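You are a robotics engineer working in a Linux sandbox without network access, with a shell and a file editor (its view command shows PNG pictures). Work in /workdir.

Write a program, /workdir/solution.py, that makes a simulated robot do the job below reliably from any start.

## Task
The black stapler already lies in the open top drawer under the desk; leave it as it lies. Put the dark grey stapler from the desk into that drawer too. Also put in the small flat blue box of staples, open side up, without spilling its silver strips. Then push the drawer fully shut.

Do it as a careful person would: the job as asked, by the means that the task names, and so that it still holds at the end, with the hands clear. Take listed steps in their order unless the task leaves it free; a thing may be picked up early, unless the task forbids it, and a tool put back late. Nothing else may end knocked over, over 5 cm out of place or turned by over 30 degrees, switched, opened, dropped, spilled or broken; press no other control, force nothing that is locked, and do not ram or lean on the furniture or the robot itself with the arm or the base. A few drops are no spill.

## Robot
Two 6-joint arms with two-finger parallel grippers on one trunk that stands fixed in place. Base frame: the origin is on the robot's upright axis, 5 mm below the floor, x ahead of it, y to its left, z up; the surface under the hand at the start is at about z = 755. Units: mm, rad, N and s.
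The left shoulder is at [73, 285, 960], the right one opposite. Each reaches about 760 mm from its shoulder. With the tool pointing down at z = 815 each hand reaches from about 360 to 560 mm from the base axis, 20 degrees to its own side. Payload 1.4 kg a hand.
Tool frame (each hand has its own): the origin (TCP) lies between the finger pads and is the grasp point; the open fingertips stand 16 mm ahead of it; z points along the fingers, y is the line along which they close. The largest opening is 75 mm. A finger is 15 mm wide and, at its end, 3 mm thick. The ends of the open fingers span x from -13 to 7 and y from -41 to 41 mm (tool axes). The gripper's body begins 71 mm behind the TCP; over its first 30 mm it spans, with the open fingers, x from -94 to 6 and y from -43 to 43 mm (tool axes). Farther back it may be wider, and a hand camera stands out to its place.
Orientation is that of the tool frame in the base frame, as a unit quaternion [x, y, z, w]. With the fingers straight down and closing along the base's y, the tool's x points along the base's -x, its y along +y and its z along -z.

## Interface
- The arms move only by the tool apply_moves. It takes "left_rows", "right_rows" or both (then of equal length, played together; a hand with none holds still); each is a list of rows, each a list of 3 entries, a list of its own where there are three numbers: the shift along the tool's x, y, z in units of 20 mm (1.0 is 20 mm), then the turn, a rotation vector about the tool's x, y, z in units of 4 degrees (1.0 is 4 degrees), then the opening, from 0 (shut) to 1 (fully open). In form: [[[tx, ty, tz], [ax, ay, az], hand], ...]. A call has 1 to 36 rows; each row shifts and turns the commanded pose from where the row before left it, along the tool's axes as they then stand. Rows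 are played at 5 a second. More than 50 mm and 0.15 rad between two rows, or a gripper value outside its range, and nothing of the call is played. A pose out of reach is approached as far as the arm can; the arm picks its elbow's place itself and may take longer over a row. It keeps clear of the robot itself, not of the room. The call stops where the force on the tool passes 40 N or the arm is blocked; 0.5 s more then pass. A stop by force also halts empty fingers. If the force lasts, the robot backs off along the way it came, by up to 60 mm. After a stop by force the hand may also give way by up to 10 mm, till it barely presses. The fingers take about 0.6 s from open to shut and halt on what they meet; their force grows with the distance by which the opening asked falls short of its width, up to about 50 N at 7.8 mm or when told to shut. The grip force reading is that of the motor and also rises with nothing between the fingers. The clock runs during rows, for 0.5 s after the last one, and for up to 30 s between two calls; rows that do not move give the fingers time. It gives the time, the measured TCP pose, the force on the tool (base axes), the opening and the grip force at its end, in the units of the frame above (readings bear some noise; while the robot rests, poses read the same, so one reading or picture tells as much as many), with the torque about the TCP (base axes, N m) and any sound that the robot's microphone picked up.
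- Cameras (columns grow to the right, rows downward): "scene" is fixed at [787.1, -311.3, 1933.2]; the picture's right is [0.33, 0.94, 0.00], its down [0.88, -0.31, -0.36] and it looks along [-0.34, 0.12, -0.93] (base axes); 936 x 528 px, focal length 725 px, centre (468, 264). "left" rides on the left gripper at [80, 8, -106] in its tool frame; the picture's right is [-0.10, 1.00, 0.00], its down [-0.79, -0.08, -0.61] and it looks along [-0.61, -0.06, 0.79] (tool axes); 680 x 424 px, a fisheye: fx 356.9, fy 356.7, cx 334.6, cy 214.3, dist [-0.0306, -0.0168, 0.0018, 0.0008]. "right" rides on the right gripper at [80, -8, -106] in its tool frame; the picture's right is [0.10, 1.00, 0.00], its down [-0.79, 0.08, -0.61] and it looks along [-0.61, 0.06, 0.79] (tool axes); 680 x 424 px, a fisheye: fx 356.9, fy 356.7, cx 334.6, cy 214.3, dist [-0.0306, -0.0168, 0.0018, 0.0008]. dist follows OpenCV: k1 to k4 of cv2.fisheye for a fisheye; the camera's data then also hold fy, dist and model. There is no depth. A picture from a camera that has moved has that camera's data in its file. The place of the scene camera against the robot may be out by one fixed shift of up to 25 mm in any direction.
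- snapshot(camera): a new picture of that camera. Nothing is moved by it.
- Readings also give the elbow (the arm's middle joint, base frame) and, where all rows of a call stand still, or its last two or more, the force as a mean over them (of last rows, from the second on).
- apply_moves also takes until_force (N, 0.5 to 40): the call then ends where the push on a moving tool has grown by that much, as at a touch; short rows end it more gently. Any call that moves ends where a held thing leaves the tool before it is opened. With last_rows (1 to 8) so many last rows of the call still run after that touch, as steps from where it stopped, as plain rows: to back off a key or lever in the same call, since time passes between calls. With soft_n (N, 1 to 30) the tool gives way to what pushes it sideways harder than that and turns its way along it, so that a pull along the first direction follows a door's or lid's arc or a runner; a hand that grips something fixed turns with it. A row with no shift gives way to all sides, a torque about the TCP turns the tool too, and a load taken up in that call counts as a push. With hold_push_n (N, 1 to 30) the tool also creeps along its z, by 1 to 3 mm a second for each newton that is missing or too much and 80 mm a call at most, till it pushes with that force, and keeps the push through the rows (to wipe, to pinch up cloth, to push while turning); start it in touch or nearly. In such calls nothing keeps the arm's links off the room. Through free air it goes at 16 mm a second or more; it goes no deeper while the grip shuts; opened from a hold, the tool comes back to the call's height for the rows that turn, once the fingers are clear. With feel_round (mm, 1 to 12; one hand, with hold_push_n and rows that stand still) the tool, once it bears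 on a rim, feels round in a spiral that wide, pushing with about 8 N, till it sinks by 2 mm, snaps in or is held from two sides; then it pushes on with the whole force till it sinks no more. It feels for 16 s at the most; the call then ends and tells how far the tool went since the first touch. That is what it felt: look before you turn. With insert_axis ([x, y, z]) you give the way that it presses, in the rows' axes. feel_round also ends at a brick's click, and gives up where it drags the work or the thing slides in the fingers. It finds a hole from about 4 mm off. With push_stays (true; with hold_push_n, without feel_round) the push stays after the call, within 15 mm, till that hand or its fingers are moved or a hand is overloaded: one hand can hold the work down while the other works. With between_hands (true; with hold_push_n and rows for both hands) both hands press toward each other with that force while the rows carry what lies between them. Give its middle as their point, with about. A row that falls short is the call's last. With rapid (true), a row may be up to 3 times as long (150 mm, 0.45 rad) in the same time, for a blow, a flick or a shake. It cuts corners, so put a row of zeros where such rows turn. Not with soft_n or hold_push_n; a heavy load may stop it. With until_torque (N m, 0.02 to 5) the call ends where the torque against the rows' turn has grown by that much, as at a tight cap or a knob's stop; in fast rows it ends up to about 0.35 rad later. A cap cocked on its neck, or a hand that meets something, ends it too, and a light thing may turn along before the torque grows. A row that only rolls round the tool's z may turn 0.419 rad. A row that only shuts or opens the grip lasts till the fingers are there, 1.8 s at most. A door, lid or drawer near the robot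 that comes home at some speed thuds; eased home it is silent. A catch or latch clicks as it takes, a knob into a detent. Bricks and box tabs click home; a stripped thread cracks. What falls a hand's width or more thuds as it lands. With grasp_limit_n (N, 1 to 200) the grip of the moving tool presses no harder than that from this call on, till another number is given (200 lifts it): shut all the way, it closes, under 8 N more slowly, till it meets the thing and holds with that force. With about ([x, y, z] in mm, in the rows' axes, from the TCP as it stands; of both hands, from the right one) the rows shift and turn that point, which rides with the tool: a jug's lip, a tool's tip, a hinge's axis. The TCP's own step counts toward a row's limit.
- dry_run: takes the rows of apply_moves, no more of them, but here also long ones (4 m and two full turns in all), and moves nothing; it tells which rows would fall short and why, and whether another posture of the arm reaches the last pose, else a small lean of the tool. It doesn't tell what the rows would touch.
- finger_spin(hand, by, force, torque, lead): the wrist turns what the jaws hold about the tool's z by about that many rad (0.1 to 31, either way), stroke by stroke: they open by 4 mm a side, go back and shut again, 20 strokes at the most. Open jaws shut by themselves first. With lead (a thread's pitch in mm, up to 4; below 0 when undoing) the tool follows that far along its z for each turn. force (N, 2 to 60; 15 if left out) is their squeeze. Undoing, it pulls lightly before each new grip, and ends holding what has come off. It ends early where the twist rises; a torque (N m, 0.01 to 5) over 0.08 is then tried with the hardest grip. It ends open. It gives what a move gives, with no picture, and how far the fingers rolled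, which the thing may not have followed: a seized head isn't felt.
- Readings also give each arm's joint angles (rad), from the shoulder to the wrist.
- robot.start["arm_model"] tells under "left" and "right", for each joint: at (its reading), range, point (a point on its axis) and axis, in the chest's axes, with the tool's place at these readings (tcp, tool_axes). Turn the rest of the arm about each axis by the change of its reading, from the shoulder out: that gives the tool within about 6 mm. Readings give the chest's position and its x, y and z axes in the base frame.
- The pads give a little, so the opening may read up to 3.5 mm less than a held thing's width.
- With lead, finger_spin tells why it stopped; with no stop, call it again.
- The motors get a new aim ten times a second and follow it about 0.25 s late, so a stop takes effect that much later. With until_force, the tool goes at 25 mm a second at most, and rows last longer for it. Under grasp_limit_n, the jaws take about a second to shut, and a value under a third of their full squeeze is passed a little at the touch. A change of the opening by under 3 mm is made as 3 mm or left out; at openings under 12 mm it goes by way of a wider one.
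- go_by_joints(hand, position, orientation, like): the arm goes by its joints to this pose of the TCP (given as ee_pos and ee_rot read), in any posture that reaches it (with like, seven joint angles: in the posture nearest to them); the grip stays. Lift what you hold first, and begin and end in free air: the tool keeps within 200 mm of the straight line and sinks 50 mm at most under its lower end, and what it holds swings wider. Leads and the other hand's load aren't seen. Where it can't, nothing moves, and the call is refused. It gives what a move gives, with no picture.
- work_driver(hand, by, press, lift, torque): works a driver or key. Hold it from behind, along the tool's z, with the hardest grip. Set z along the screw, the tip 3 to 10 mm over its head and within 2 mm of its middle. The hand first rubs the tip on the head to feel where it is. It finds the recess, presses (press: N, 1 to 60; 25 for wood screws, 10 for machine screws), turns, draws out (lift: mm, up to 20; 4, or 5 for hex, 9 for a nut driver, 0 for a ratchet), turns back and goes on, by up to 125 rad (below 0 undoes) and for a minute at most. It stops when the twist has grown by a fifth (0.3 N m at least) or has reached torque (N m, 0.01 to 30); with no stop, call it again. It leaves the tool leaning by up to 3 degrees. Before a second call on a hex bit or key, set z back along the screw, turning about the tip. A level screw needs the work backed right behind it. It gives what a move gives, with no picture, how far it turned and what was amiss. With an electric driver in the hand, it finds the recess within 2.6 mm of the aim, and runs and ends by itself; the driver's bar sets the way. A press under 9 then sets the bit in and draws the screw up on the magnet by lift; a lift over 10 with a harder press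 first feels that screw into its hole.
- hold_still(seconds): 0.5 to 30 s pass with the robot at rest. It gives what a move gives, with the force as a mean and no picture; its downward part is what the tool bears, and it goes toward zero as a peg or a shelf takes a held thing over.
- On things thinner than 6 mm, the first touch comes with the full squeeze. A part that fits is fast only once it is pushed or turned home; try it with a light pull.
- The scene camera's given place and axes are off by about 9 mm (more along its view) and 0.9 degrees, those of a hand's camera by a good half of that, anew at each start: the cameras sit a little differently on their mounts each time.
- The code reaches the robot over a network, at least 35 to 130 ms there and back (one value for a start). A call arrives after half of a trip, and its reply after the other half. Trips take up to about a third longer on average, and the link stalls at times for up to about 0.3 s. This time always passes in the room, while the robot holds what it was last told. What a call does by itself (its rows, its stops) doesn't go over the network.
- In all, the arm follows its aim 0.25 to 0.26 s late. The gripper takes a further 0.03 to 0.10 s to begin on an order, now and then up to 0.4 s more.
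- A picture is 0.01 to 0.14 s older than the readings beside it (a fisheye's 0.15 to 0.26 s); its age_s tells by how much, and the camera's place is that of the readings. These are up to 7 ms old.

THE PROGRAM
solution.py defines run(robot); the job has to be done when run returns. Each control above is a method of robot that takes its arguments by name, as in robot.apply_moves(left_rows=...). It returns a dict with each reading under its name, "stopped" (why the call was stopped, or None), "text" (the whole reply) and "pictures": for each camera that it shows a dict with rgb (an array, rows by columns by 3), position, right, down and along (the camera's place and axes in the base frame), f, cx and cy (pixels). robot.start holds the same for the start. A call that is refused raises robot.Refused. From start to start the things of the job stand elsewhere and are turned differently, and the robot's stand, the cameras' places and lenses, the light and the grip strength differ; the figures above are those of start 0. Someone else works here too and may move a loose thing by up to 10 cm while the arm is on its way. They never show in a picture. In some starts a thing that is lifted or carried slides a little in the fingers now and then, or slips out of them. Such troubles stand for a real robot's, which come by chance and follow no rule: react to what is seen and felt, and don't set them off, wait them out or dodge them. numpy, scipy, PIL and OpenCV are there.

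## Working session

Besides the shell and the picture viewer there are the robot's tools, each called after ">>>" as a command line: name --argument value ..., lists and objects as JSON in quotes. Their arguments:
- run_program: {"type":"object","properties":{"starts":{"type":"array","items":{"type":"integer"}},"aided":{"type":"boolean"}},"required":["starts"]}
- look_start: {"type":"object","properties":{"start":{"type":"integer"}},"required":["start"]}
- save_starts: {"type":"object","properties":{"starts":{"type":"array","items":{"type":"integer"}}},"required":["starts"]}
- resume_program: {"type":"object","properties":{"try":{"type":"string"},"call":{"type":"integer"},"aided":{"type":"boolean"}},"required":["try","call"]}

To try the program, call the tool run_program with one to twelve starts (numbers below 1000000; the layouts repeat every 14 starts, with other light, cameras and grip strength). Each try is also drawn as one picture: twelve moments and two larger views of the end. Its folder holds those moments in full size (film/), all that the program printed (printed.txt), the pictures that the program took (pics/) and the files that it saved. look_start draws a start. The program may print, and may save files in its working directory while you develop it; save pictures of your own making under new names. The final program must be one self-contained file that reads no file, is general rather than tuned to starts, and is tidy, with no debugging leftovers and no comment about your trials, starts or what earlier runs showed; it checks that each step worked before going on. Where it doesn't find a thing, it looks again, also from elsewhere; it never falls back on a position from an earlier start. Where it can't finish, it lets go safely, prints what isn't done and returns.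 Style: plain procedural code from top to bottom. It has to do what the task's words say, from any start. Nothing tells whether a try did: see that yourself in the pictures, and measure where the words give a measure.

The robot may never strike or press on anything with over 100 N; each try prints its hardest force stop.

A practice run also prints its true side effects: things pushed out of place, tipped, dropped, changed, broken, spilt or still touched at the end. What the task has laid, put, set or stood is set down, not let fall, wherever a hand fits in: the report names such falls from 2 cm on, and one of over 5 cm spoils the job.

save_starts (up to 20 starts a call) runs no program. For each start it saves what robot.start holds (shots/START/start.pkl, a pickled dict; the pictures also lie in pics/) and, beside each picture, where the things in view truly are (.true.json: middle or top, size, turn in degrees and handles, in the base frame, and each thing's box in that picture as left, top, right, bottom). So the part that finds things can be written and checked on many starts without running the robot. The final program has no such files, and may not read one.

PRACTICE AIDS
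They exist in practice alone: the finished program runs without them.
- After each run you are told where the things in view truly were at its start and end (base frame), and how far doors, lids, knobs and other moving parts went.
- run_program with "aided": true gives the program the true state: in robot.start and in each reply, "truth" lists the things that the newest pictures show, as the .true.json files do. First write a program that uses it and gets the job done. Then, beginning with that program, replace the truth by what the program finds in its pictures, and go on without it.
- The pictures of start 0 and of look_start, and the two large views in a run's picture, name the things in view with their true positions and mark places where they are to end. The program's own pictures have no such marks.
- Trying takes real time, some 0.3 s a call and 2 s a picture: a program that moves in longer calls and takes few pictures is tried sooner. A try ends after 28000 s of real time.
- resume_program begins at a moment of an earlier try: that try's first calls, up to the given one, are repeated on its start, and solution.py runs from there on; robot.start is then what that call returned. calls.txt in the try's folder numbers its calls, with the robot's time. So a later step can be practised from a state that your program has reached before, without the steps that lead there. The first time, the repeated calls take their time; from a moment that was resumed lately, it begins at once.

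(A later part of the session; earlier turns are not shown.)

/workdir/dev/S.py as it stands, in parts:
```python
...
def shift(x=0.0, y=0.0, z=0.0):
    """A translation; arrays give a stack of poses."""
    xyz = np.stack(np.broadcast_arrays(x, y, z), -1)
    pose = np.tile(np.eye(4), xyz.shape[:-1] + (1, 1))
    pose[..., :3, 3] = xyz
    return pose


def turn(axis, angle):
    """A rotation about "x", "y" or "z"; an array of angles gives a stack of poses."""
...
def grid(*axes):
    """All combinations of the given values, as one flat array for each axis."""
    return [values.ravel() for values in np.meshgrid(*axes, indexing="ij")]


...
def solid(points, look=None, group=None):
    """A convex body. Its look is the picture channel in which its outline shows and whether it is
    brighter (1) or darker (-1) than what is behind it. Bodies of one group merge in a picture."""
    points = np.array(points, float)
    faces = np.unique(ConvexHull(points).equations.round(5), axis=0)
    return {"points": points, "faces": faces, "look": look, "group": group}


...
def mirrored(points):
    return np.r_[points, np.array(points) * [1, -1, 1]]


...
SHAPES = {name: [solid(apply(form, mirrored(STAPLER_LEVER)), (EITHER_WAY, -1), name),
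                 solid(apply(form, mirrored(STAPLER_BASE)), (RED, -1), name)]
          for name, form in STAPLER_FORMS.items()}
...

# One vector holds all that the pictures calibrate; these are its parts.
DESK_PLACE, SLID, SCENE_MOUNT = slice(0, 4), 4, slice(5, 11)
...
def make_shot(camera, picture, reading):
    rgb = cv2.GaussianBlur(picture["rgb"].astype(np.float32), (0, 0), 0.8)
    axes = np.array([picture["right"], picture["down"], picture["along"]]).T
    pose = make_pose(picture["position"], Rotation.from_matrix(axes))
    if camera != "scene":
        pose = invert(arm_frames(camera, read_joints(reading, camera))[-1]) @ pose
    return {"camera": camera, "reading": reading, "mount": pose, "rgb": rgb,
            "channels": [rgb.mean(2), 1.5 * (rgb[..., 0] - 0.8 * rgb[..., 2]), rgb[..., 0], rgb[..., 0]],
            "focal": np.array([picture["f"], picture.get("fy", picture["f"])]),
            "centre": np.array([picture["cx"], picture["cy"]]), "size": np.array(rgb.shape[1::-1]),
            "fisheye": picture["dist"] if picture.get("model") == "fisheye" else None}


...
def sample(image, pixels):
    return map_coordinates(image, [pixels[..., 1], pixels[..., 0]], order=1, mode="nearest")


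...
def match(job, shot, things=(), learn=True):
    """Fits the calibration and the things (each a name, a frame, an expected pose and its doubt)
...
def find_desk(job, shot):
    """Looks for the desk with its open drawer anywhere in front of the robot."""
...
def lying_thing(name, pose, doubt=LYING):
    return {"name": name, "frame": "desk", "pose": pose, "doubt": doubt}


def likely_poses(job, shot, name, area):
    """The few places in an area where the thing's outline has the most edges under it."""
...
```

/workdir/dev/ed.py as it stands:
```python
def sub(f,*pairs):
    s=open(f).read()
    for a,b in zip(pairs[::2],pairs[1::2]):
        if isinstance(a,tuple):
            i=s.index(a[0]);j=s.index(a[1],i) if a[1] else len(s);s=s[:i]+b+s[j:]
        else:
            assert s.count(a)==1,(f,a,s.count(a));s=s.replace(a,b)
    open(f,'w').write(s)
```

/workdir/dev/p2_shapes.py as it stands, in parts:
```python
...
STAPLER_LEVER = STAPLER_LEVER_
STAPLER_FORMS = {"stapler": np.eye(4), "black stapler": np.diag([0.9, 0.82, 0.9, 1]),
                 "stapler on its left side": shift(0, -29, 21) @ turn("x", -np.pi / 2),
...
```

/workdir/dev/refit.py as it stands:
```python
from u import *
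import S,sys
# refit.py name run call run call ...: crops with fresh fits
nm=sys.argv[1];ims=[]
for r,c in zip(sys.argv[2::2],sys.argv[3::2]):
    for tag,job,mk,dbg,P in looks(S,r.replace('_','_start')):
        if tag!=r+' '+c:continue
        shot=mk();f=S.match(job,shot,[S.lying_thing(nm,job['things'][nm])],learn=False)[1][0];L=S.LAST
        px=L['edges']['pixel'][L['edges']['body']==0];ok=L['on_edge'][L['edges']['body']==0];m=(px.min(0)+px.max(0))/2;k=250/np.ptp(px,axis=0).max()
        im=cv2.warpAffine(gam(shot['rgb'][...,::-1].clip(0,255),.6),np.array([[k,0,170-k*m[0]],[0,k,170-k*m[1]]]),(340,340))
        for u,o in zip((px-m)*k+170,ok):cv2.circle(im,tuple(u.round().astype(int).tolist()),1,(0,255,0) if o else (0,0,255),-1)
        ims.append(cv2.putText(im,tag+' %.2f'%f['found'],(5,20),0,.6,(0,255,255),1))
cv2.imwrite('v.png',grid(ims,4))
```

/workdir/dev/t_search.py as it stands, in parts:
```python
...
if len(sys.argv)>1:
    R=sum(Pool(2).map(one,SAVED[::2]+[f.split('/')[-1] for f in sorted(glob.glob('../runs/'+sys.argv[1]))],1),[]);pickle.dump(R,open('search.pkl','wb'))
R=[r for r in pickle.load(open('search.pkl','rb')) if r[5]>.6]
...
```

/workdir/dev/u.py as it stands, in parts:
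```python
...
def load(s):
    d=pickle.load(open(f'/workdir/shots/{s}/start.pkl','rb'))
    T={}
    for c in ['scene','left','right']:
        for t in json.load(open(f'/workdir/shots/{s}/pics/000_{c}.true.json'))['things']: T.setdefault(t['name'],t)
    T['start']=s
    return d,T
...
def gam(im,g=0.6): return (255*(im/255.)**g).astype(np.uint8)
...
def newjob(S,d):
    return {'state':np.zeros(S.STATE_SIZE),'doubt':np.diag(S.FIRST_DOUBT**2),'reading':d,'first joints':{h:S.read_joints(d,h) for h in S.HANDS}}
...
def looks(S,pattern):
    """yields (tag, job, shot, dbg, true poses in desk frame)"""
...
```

```bash
J=/tmp/bash_jobs.1000/77b36a92d964; ls $J; cat $J/rc 2>/dev/null; cat $J/stdout $J/stderr; pgrep -fa t_search | head -3
```

```text
pid
rc
stderr
stdout
waiter
0
black staple 0 h RIGHT 75 [0.21, 0.37, 0.37, 0.4, 0.4] 0.57 011_108 69
black staple 0 h box 7 [0.56, 0.5, 0.48, 0.4, 0.33] 0.4 011_106 89
black staple 0 h nothing 28 [0.54, 0.52, 0.46, 0.46, 0.41] 0.2 20 left
black staple 0 h off 28 [0.7, 0.66, 0.62, 0.59, 0.59] 0.38 44 left
black staple 0 h stapler 16 [0.71, 0.61, 0.58, 0.57, 0.56] 0.48 011_104 100
black staple 0 sc RIGHT 31 [0.53, 0.53, 0.54, 0.55, 0.55] 0.63 011_106 26
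black staple 0 sc nothing 23 [0.47, 0.46, 0.28, 0.27, 0.27] 0.21 22 scene
black staple 0 sc off 1 [0.32] 0.32 54 scene
box 0 h RIGHT 12 [0.76, 0.76, 0.79, 0.89, 0.89] 1.0 011_101 74
box 0 h black stapler 11 [0.33, 0.31, 0.3, 0.3, 0.3] 0.29 34 left
box 0 h nothing 10 [0.36, 0.33, 0.33, 0.32, 0.28] 0.28 16 right
box 0 h off 12 [0.4, 0.4, 0.39, 0.33, 0.33] 0.32 011_104 100
box 0 h stapler 2 [0.31, 0.29] 0.29 011_109 70
box 0 sc nothing 11 [0.39, 0.35, 0.35, 0.32, 0.32] 0.32 46 scene
box 280 h RIGHT 56 [0.42, 1.0, 1.0, 1.0, 1.0] 1.0 40 left
box 280 h nothing 22 [0.8, 0.53, 0.52, 0.5, 0.48] 0.34 14 right
box 280 h off 52 [0.57, 0.55, 0.52, 0.51, 0.5] 0.38 40 left
box 280 h stapler 16 [0.51, 0.43, 0.42, 0.39, 0.39] 0.34 54 right
box 280 sc RIGHT 27 [0.96, 1.0, 1.0, 1.0, 1.0] 1.0 48 scene
box 280 sc nothing 16 [0.47, 0.46, 0.42, 0.42, 0.41] 0.35 32 scene
box 280 sc off 27 [0.78, 0.6, 0.5, 0.48, 0.48] 0.39 20 scene
box 280 sc stapler 5 [0.63, 0.57, 0.34, 0.28, 0.28] 0.34 50 scene
stapler 0 h RIGHT 16 [0.61, 0.69, 0.69, 0.76, 0.8] 0.86 011_104 68
stapler 0 h black stapler 76 [0.65, 0.64, 0.64, 0.63, 0.63] 0.52 52 left
stapler 0 h box 9 [0.49, 0.48, 0.47, 0.46, 0.42] 0.42 011_106 89
stapler 0 h nothing 59 [0.78, 0.74, 0.72, 0.71, 0.67] 0.45 011_103 41
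stapler 0 h off 12 [0.53, 0.5, 0.46, 0.45, 0.42] 0.38 011_103 41
stapler 0 sc black stapler 31 [0.68, 0.68, 0.67, 0.66, 0.63] 0.5 42 scene
stapler 0 sc nothing 23 [0.53, 0.49, 0.44, 0.4, 0.39] 0.28 30 scene
stapler 280 h RIGHT 41 [0.81, 0.83, 0.84, 0.86, 0.87] 0.96 16 right
stapler 280 h box 31 [0.55, 0.52, 0.51, 0.46, 0.44] 0.34 14 right
stapler 280 h nothing 53 [0.78, 0.77, 0.72, 0.71, 0.7] 0.49 54 left
stapler 280 h off 34 [0.51, 0.49, 0.48, 0.47, 0.45] 0.36 40 right
stapler 280 sc RIGHT 23 [0.78, 0.83, 0.84, 0.85, 0.86] 0.9 6 scene
stapler 280 sc box 14 [0.64, 0.53, 0.45, 0.41, 0.37] 0.31 22 scene
stapler 280 sc nothing 26 [0.74, 0.73, 0.71, 0.67, 0.62] 0.41 18 scene
stapler 280 sc off 16 [0.52, 0.5, 0.5, 0.47, 0.43] 0.4 54 scene
stapler on i 0 h black stapler 53 [0.77, 0.67, 0.57, 0.56, 0.55] 0.38 10 left
stapler on i 0 h box 11 [0.39, 0.37, 0.32, 0.31, 0.29] 0.27 011_101 74
stapler on i 0 h nothing 67 [0.4, 0.37, 0.35, 0.34, 0.34] 0.22 54 right
stapler on i 0 h stapler 17 [0.33, 0.31, 0.31, 0.31, 0.31] 0.29 011_100 39
stapler on i 0 sc black stapler 14 [0.6, 0.52, 0.44, 0.41, 0.31] 0.25 12 scene
stapler on i 0 sc nothing 31 [0.39, 0.35, 0.3, 0.3, 0.29] 0.22 16 scene
stapler on i 280 h box 32 [0.55, 0.49, 0.48, 0.45, 0.44] 0.36 26 right
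stapler on i 280 h nothing 45 [0.58, 0.58, 0.56, 0.54, 0.53] 0.34 38 left
stapler on i 280 h stapler 42 [0.97, 0.88, 0.74, 0.69, 0.68] 0.47 54 right
stapler on i 280 sc box 19 [0.68, 0.58, 0.56, 0.53, 0.5] 0.41 44 scene
stapler on i 280 sc nothing 19 [0.51, 0.47, 0.46, 0.45, 0.44] 0.34 42 scene
stapler on i 280 sc stapler 20 [0.67, 0.65, 0.64, 0.61, 0.6] 0.55 24 scene

real	11m53.161s
user	22m51.465s
sys	0m9.106s
```

```bash
cd /workdir/dev && cat > t.py <<'E'
from u import *
import S
R=[r for r in pickle.load(open('search.pkl','rb')) if r[5]>.6]
F=sorted([r for r in R if r[0]=='stapler' and r[3]=='nothing'],key=lambda r:-r[4])[:8]+sorted([r for r in R if r[0]=='stapler' and r[3]=='RIGHT' and r[1]>0 and r[4]>.75],key=lambda r:r[4])[:4]
ims=[]
for r in F:
    a,c=r[6].split()
    if '_' in a:
        job,mk=[(j,m) for t,j,m,_,_ in looks(S,a.replace('_','_start')) if t==r[6]][0];shot=mk();S.match(job,shot)
    else:
        d,T=load(int(a));job=newjob(S,d);sh={c:S.make_shot(c,d['pictures'][c],d) for c in('right','left','scene')};S.find_desk(job,sh['scene'])
        for k in sh:S.match(job,sh[k])
        shot=sh[c]
    for pose in S.likely_poses(job,shot,'stapler',S.ON_DESK if r[1] else S.IN_DRAWER):
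        f=S.match(job,shot,[S.lying_thing('stapler',pose)],learn=False)[1][0];L=S.LAST
        if abs(f['found']-r[4])<1e-3:break
    mine=L['edges']['body']==0;px=L['edges']['pixel'][mine];ok=L['on_edge'][mine];m=(px.min(0)+px.max(0))/2;k=200/np.ptp(px,axis=0).max()
    lab=L['edges']['channel'][mine]==0;up=L['edges']['uphill'][mine][lab];con=np.median(S.sample(shot['channels'][0],px[lab]+2*up)-S.sample(shot['channels'][0],px[lab]-2*up)) if lab.any() else -1
    im=cv2.warpAffine(gam(shot['rgb'][...,::-1].clip(0,255),.7),np.array([[k,0,150-k*m[0]],[0,k,150-k*m[1]]]),(300,300))
    for u,o in zip((px-m)*k+150,ok):cv2.circle(im,tuple(u.round().astype(int).tolist()),1,(0,255,0) if o else (0,0,255),-1)
    ims.append(cv2.putText(im,r[6]+' %.2f v%.2f c%.0f'%(f['found'],f['in view'],con),(5,20),0,.5,(0,255,255),1))
cv2.imwrite('v.png',grid(ims,4))
E
OMP_NUM_THREADS=1 python3 t.py
```

```text
(no output)
```

View /workdir/dev/v.png

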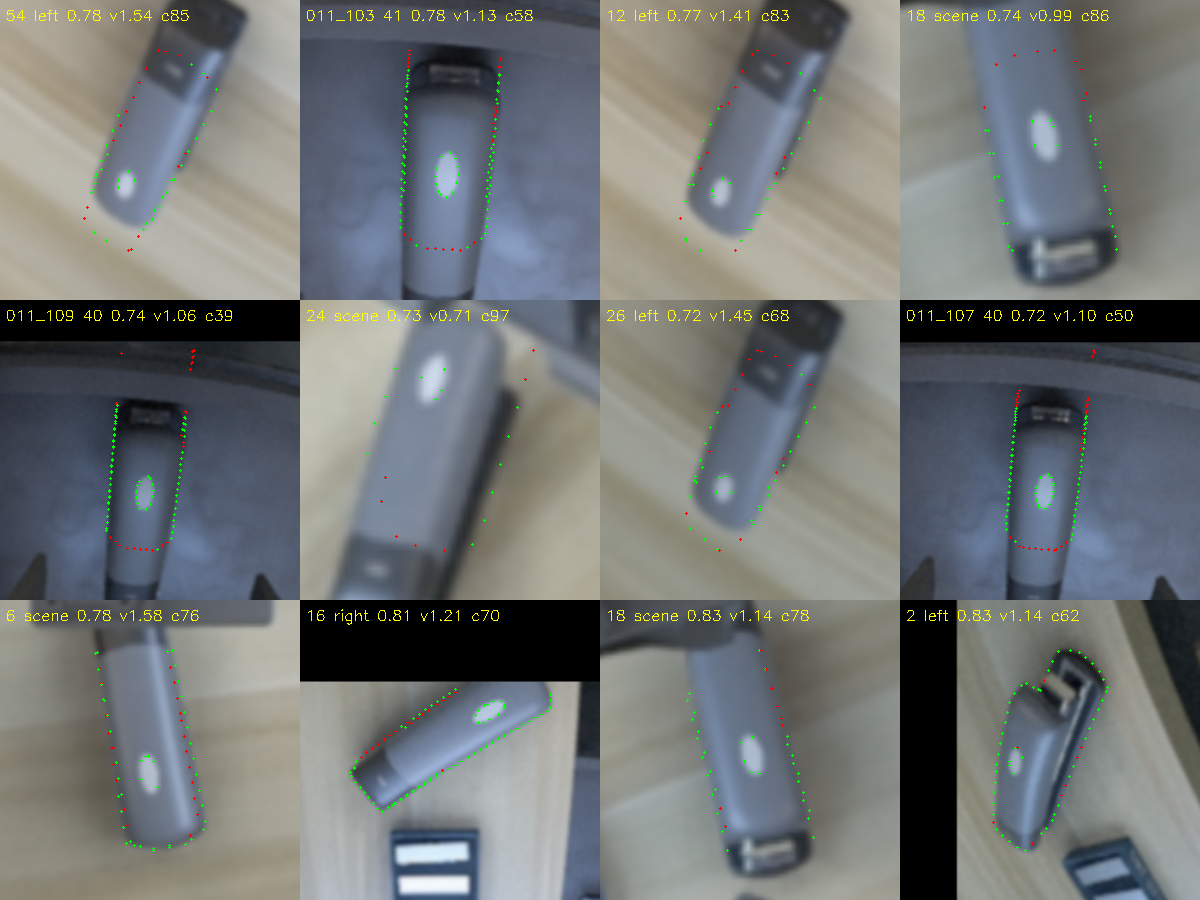

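```bash
cd /workdir/dev
python3 - <<'E'
from u import *
print([load(s)[1].get('black stapler') for s in (1,2,3,4) if 'black stapler' in load(s)[1]][:1])
E
OMP_NUM_THREADS=1 python3 refit.py "black stapler" 011_102 68 011_100 39 011_108 69 011_106 26; cat learn2.py | head -50
```

```text
[]
from learn import *
J=json.load(open('shapes.json'));obs=[];E=[]
for s in SAVED:
    d,T=load(s);job=newjob(S,d);D,st,bx=truepose(S,T);o,y=dframe(T);job['state'][:4]=*o,y;job['doubt'][:4,:4]=np.diag([.5,.5,.5,.002])**2
    box=dict(name='box',frame='desk',pose=bx,doubt=np.r_[.3,.3,.1,[.001]*3])
    for c,p,rd in [(c,p,d) for c,p in d['pictures'].items()]+[r for r in runshots(s) if r[0]!='scene']:
        sh=S.make_shot(c,p,rd);q,(b,)=S.match(job,sh,[box])
        if c!='scene' and rd is not d and s==17:print(c[0],'%.2f'%q,'%.2f'%b['found'],np.degrees(S.LAST['values'][S.STATE_SIZE:][:6]).round(1),end=' ')
        if q>.75:
            sh['job']={**job};obs.append(dict(sh=slim(sh,2),m=np.zeros(6),view=sh['view']@st))
        else:print('bad',s,c,q)
    if s in(0,14,3,17):print('\n',s,job['state'][11:29]*np.r_[[57.3]*9,[1]*6,[57.3]*3])
nb=len(J['STAPLER_BASE_']);x0=np.array(J['STAPLER_BASE_']+J['STAPLER_LEVER_'],float).ravel()
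def verts(x):x=x.reshape(-1,3);return np.r_[S.mirrored(x[:nb]),S.mirrored(x[nb:])]
own=np.arange(len(x0)//3*2)>=2*nb
def measure(o,x,reach):
    V=verts(x);sh=o['sh'];B=[[S.solid(V[~own],(2,-1),'s'),S.solid(V[own],(2,-1),'s')]];vs=[o['view']@S.from_vector(o['m'])]
    if sh['camera']!='scene':B+=[[{**p,'look':None} for p in b] for b in S.bodies_in(sh,[])[2:]];vs+=list(S.views_of(sh['job'],sh,[],np.r_[sh['job']['state'],np.zeros(6)])[2:])
    e=S.outline(sh,B,vs,[4]*5);P=S.points_of(e,np.array(vs));e=S.rows_of(e,S.robot_hits(sh['job'],sh,sh['view'],S.unit(P))>S.length(P))
    if len(e['body'])<15:return None
    off,fd=S.find_edges(sh,e,reach);px=(e['pixel']+off[:,None]*e['uphill'])[fd];e=S.rows_of(e,fd)
    if fd.sum()<10:return None
    return pairs(V,own,e['point']),(px,e['uphill'])
def fun(o,M,x,m):return res(verts(x),M[0],o['view']@S.from_vector(m),M[1],o['sh'])
x=bundle(obs,x0.copy(),x0,np.full(len(x0),2.),measure,fun,np.r_[.7,.7,.3,.001,.001,.008],(8,6,4,4,3,3,3,3,3,3)).reshape(-1,3)
print(x.round(1).tolist());J['STAPLER_BASE_']=x[:nb].round(1).tolist();J['STAPLER_LEVER_']=x[nb:].round(1).tolist();json.dump(J,open('shapes_new.json','w'))
```

View /workdir/dev/v.png

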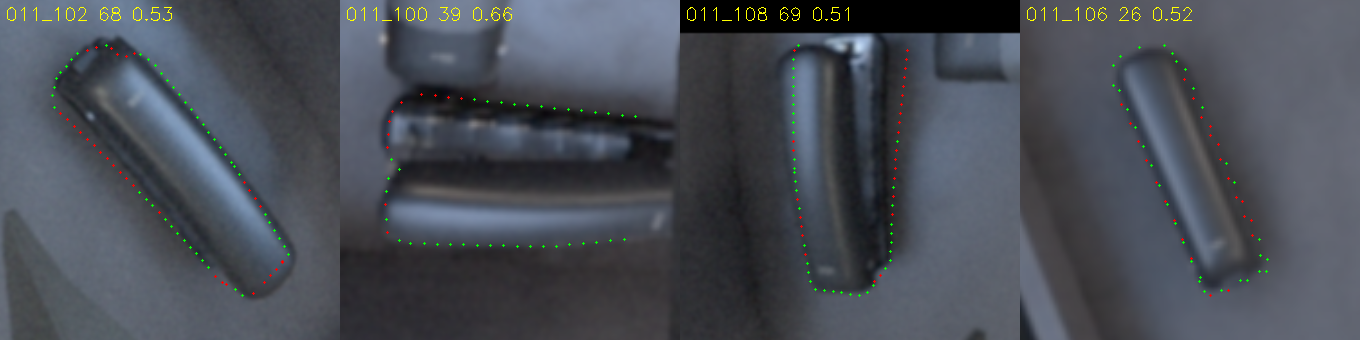

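```bash
cd /workdir/dev && python3 - <<'E'
import pickle
L=pickle.load(open('../runs/011_start102/log.pkl','rb'))
T=L[56][2]['truth'];T=T['things'] if isinstance(T,dict) else T
print([{k:v for k,v in t.items() if k in('name','size','centre','handles')} for t in T if 'black' in t['name']])
E
cat > t.py <<'E'
from u import *
import S
from multiprocessing import Pool
O=[]
for tag,job,mk,dbg,P in looks(S,'011_start10[0-7]'):
    if 'black stapler' not in job['things'] or dbg['things'] or job['state'][4]>50:continue
    shot=mk();S.match(job,shot);O.append((job,shot))
for s in (1,2,17,20,33,40,45):
    d,T=load(s);job=newjob(S,d);shot=S.make_shot('scene',d['pictures']['scene'],d);S.find_desk(job,shot);O.append((job,shot))
def one(a):
    sc,ch=a;n='black stapler'
    S.SHAPES[n]=[S.solid(S.mirrored(S.STAPLER_LEVER)*sc,(ch,-1),n),S.solid(S.mirrored(S.STAPLER_BASE)*sc,(2,-1),n)]
    R=[]
    for job,shot in O:
        f=S.match(job,shot,[S.lying_thing(n,S.shift(73,-17)@S.turn('z',-np.pi/2))],learn=False)[1][0]
        if f['in view']>.6:R.append((shot['camera']=='scene',f['found']))
    R=np.array(R);return f"{sc} {ch} hand {np.percentile(R[R[:,0]==0,1],[10,50])} scene {np.percentile(R[R[:,0]==1,1],[10,50])}"
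print(len(O));print('\n'.join(Pool(2).map(one,[((x,y,z),3) for x in(.9,.94) for y in(.68,.75) for z in (.85,.92,1)]+[((.94,.72,.92),2)],1)))
E
OMP_NUM_THREADS=1 timeout 500 python3 t.py
```

```text
[{'name': 'black stapler release button', 'centre': [573.0, 89.0, 481.0], 'handles': [[573.0, 91.0, 481.0]]}, {'name': 'black stapler lever', 'centre': [576.0, 24.0, 508.0], 'handles': [[577.0, -8.0, 519.0]]}, {'name': 'black stapler', 'centre': [576.0, 29.0, 482.0], 'size': [34.0, 118.0, 32.0]}]
25
(0.9, 0.68, 0.85) 3 hand [0.43 0.59] scene [0.57 0.64]
(0.9, 0.68, 0.92) 3 hand [0.43 0.51] scene [0.49 0.58]
(0.9, 0.68, 1) 3 hand [0.49 0.6 ] scene [0.52 0.61]
(0.9, 0.75, 0.85) 3 hand [0.38 0.52] scene [0.54 0.71]
(0.9, 0.75, 0.92) 3 hand [0.48 0.61] scene [0.56 0.61]
(0.9, 0.75, 1) 3 hand [0.5  0.59] scene [0.53 0.65]
(0.94, 0.68, 0.85) 3 hand [0.43 0.5 ] scene [0.46 0.51]
(0.94, 0.68, 0.92) 3 hand [0.41 0.52] scene [0.39 0.53]
(0.94, 0.68, 1) 3 hand [0.46 0.64] scene [0.53 0.56]
(0.94, 0.75, 0.85) 3 hand [0.37 0.46] scene [0.47 0.53]
(0.94, 0.75, 0.92) 3 hand [0.45 0.64] scene [0.46 0.59]
(0.94, 0.75, 1) 3 hand [0.45 0.57] scene [0.49 0.52]
(0.94, 0.72, 0.92) 2 hand [0.34 0.4 ] scene [0.41 0.52]
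```

```bash
cd /workdir/dev && python3 - <<'E'
from ed import sub
sub('t.py','sc,ch=a;','sc,sb=a;ch=3;','S.mirrored(S.STAPLER_BASE)*sc','S.mirrored(S.STAPLER_BASE)*sb','{sc} {ch}','{sc} {sb}',
'[((x,y,z),3) for x in(.9,.94) for y in(.68,.75) for z in (.85,.92,1)]+[((.94,.72,.92),2)]','[((x,y,z),(.86,.81,.9)) for x in(.84,.87) for y in(.68,.75,.81) for z in (.9,.95)]')
E
OMP_NUM_THREADS=1 timeout 500 python3 t.py
```

```text
25
(0.84, 0.68, 0.9) (0.86, 0.81, 0.9) hand [0.43 0.62] scene [0.58 0.64]
(0.84, 0.68, 0.95) (0.86, 0.81, 0.9) hand [0.54 0.74] scene [0.57 0.65]
(0.84, 0.75, 0.9) (0.86, 0.81, 0.9) hand [0.46 0.7 ] scene [0.52 0.6 ]
(0.84, 0.75, 0.95) (0.86, 0.81, 0.9) hand [0.51 0.72] scene [0.52 0.64]
(0.84, 0.81, 0.9) (0.86, 0.81, 0.9) hand [0.6  0.75] scene [0.54 0.64]
(0.84, 0.81, 0.95) (0.86, 0.81, 0.9) hand [0.51 0.66] scene [0.53 0.66]
(0.87, 0.68, 0.9) (0.86, 0.81, 0.9) hand [0.41 0.65] scene [0.55 0.73]
(0.87, 0.68, 0.95) (0.86, 0.81, 0.9) hand [0.55 0.68] scene [0.57 0.69]
(0.87, 0.75, 0.9) (0.86, 0.81, 0.9) hand [0.52 0.65] scene [0.57 0.64]
(0.87, 0.75, 0.95) (0.86, 0.81, 0.9) hand [0.53 0.69] scene [0.61 0.67]
(0.87, 0.81, 0.9) (0.86, 0.81, 0.9) hand [0.58 0.71] scene [0.54 0.66]
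(0.87, 0.81, 0.95) (0.86, 0.81, 0.9) hand [0.53 0.61] scene [0.5  0.64]
```

```bash
cd /workdir/dev && sed -i 's/np.diag(\[0.9, 0.82, 0.9, 1\])/np.diag([0.86, 0.8, 0.92, 1])/' p2_shapes.py && cat > push.sh <<'E'
#!/bin/bash
for d in /workdir/runs/$1_start*; do echo -n "${d##*start}: "; sed -n '/PUSH/,$p' $d/out.txt | awk '/PUSH/{gsub(/\.0|,/,"");printf "%s %s %s %s %s r%s | ",$3,$4,$7,$8,$10,$12} / push /{gsub(/,/,"");printf "%.0f:%.0f ",$4,$NF} /heard/{printf "%s ",$NF} /stopped/{printf "STOP "} /look/{printf "[%s %s] ",$5,$7}'; echo; done
E
chmod +x push.sh; ./push.sh 010; ./push.sh 011
```

```text
10: left [-55 -80 45 279.7514699290854 r3 | [0.97 -0.0] -14:1 38:4 104:4 162:6 223:9 258:7 [0.92 277.8] [0.94 278.0] right [-35 -50 50 341 r5 | [0.63 277.8] 264:7 310:6 click 342:2 [0.59 341.1] [1.00 341.8] 
11: left [-15 -70 45 279.7663881944287 r2 | [0.89 0.2] -14:1 36:4 101:5 163:3 224:5 257:8 [0.86 277.9] [0.97 280.9] right [5 -40 50 341 r6 | [0.59 281.3] 272:4 305:5 click 343:5 [0.54 341.0] [1.00 342.7] 
4: left [-35 -80 50 341 r3 | [0.86 -1.1] -16:1 39:5 100:3 166:4 222:4 284:6 320:7 click 340:13 [0.67 339.7] [1.00 341.8] 
5: left [-15 -80 50 341 r2 | [0.85 1.2] -14:-0 42:4 103:5 166:5 228:5 288:6 320:8 click 341:11 [0.72 341.0] [1.00 341.9] 
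6: left [-35 -70 50 341 r3 | [0.86 1.6] -16:2 39:3 103:3 163:4 225:5 282:6 321:7 click 340:12 [0.83 341.0] [0.83 339.4] 
7: left [-55 -60 55 341 r16 | [0.82 1.3] -12:1 39:4 104:4 167:4 227:6 286:9 321:9 click 342:7 [0.73 338.9] [0.99 341.5] 
8: left [-35 -70 45 279.1748726209183 r3 | [0.91 -0.4] -14:2 34:3 102:5 162:5 223:5 260:7 [0.92 278.9] [0.82 282.7] right [-35 -50 50 341 r5 | [0.56 282.6] 268:3 309:4 click 342:1 [0.59 341.4] [1.00 340.9] 
9: left [-55 -50 55 280.36913184058017 r16 | [0.80 0.8] -14:0 36:4 100:6 164:4 222:6 257:7 [0.67 279.3] [0.96 280.1] right [-35 -50 50 341 r5 | [0.67 280.6] 268:-0 310:5 click 342:5 [0.62 343.0] [1.00 342.2] 
100: left [-55 -70 50 341 r5 | [0.92 -1.0] -13:1 37:4 103:4 163:4 224:5 286:6 318:9 click 340:14 [0.73 340.0] [1.00 340.2] 
101: left [-55 -60 50 2776163617554853 r6 | [0.92 -1.7] -18:-0 34:5 101:4 160:5 219:4 256:8 [0.84 274.2] [0.98 278.0] right [-35 -50 50 341 r5 | [0.20 278.0] 265:5 310:6 click 335:6 [0.40 334.9] [0.78 338.0] 
102: left [-35 -80 50 341 r3 | [0.85 2.2] -12:3 41:2 105:3 170:6 226:5 287:5 320:6 click 341:7 [0.77 341.0] [1.00 342.0] 
103: left [-15 -70 50 341 r2 | [0.86 1.8] -12:1 41:4 105:4 167:3 228:4 288:6 321:7 click 341:11 [0.69 341.3] [1.00 342.0] 
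104: left [-35 -80 50 341 r3 | [0.87 4.3] -13:-1 39:5 105:4 165:4 227:5 285:6 321:7 click 341:10 [0.75 340.8] [1.00 342.2] 
105: left [-35 -80 45 281.2645026405146 r2 | [0.91 0.8] -13:1 40:3 106:2 166:6 226:8 262:7 [0.89 281.4] [0.98 281.5] right [5 -50 50 341 r4 | [0.76 281.8] 269:4 311:6 click 342:5 [0.67 342.0] [1.00 342.3] 
106: left [-35 -70 45 280.5693753073941 r2 | [0.91 0.9] -13:1 39:4 102:5 165:6 225:6 259:8 [0.81 278.1] [0.98 280.1] right [-35 -50 50 341 r5 | [0.55 280.1] 267:5 310:6 click 343:4 [0.63 341.6] [1.00 341.9] 
107: left [-55 -60 55 280.2513825270788 r10 | [0.78 0.8] -15:1 39:4 100:4 166:4 224:3 260:8 [0.64 276.6] [0.98 278.5] right [-15 -50 50 341 r4 | [0.61 278.6] 264:5 312:7 click 342:7 [0.56 341.8] [1.00 342.2] 
108: left [-55 -70 45 279.63186809850276 r3 | [0.90 0.2] -13:1 36:4 101:4 164:6 227:7 261:2 [0.93 276.6] [0.98 277.6] right [-35 -50 50 341 r5 | [0.65 277.6] 266:4 308:4 click 342:6 [0.70 342.8] [1.00 342.5] 
109: left [-55 -60 55 341 r13 | [0.83 1.1] -14:1 40:4 105:2 163:4 225:6 285:9 320:8 click 342:10 [0.72 339.8] [1.00 341.8] 
110: left [45 -110 30 279.81074625942017 r12 | [0.90 -0.6] -16:-2 42:5 103:4 162:4 224:6 259:5 [0.88 287.9] [0.98 289.4] left [5 -90 50 341 r1 | [0.65 289.6] 277:1 313:4 click 340:6 [0.76 341.6] [0.95 342.0] 
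111: left [-55 -80 50 341 r3 | [0.85 2.4] -11:1 43:3 108:5 168:4 225:5 289:5 319:7 click 342:11 [0.70 340.1] [0.77 337.8] 
```

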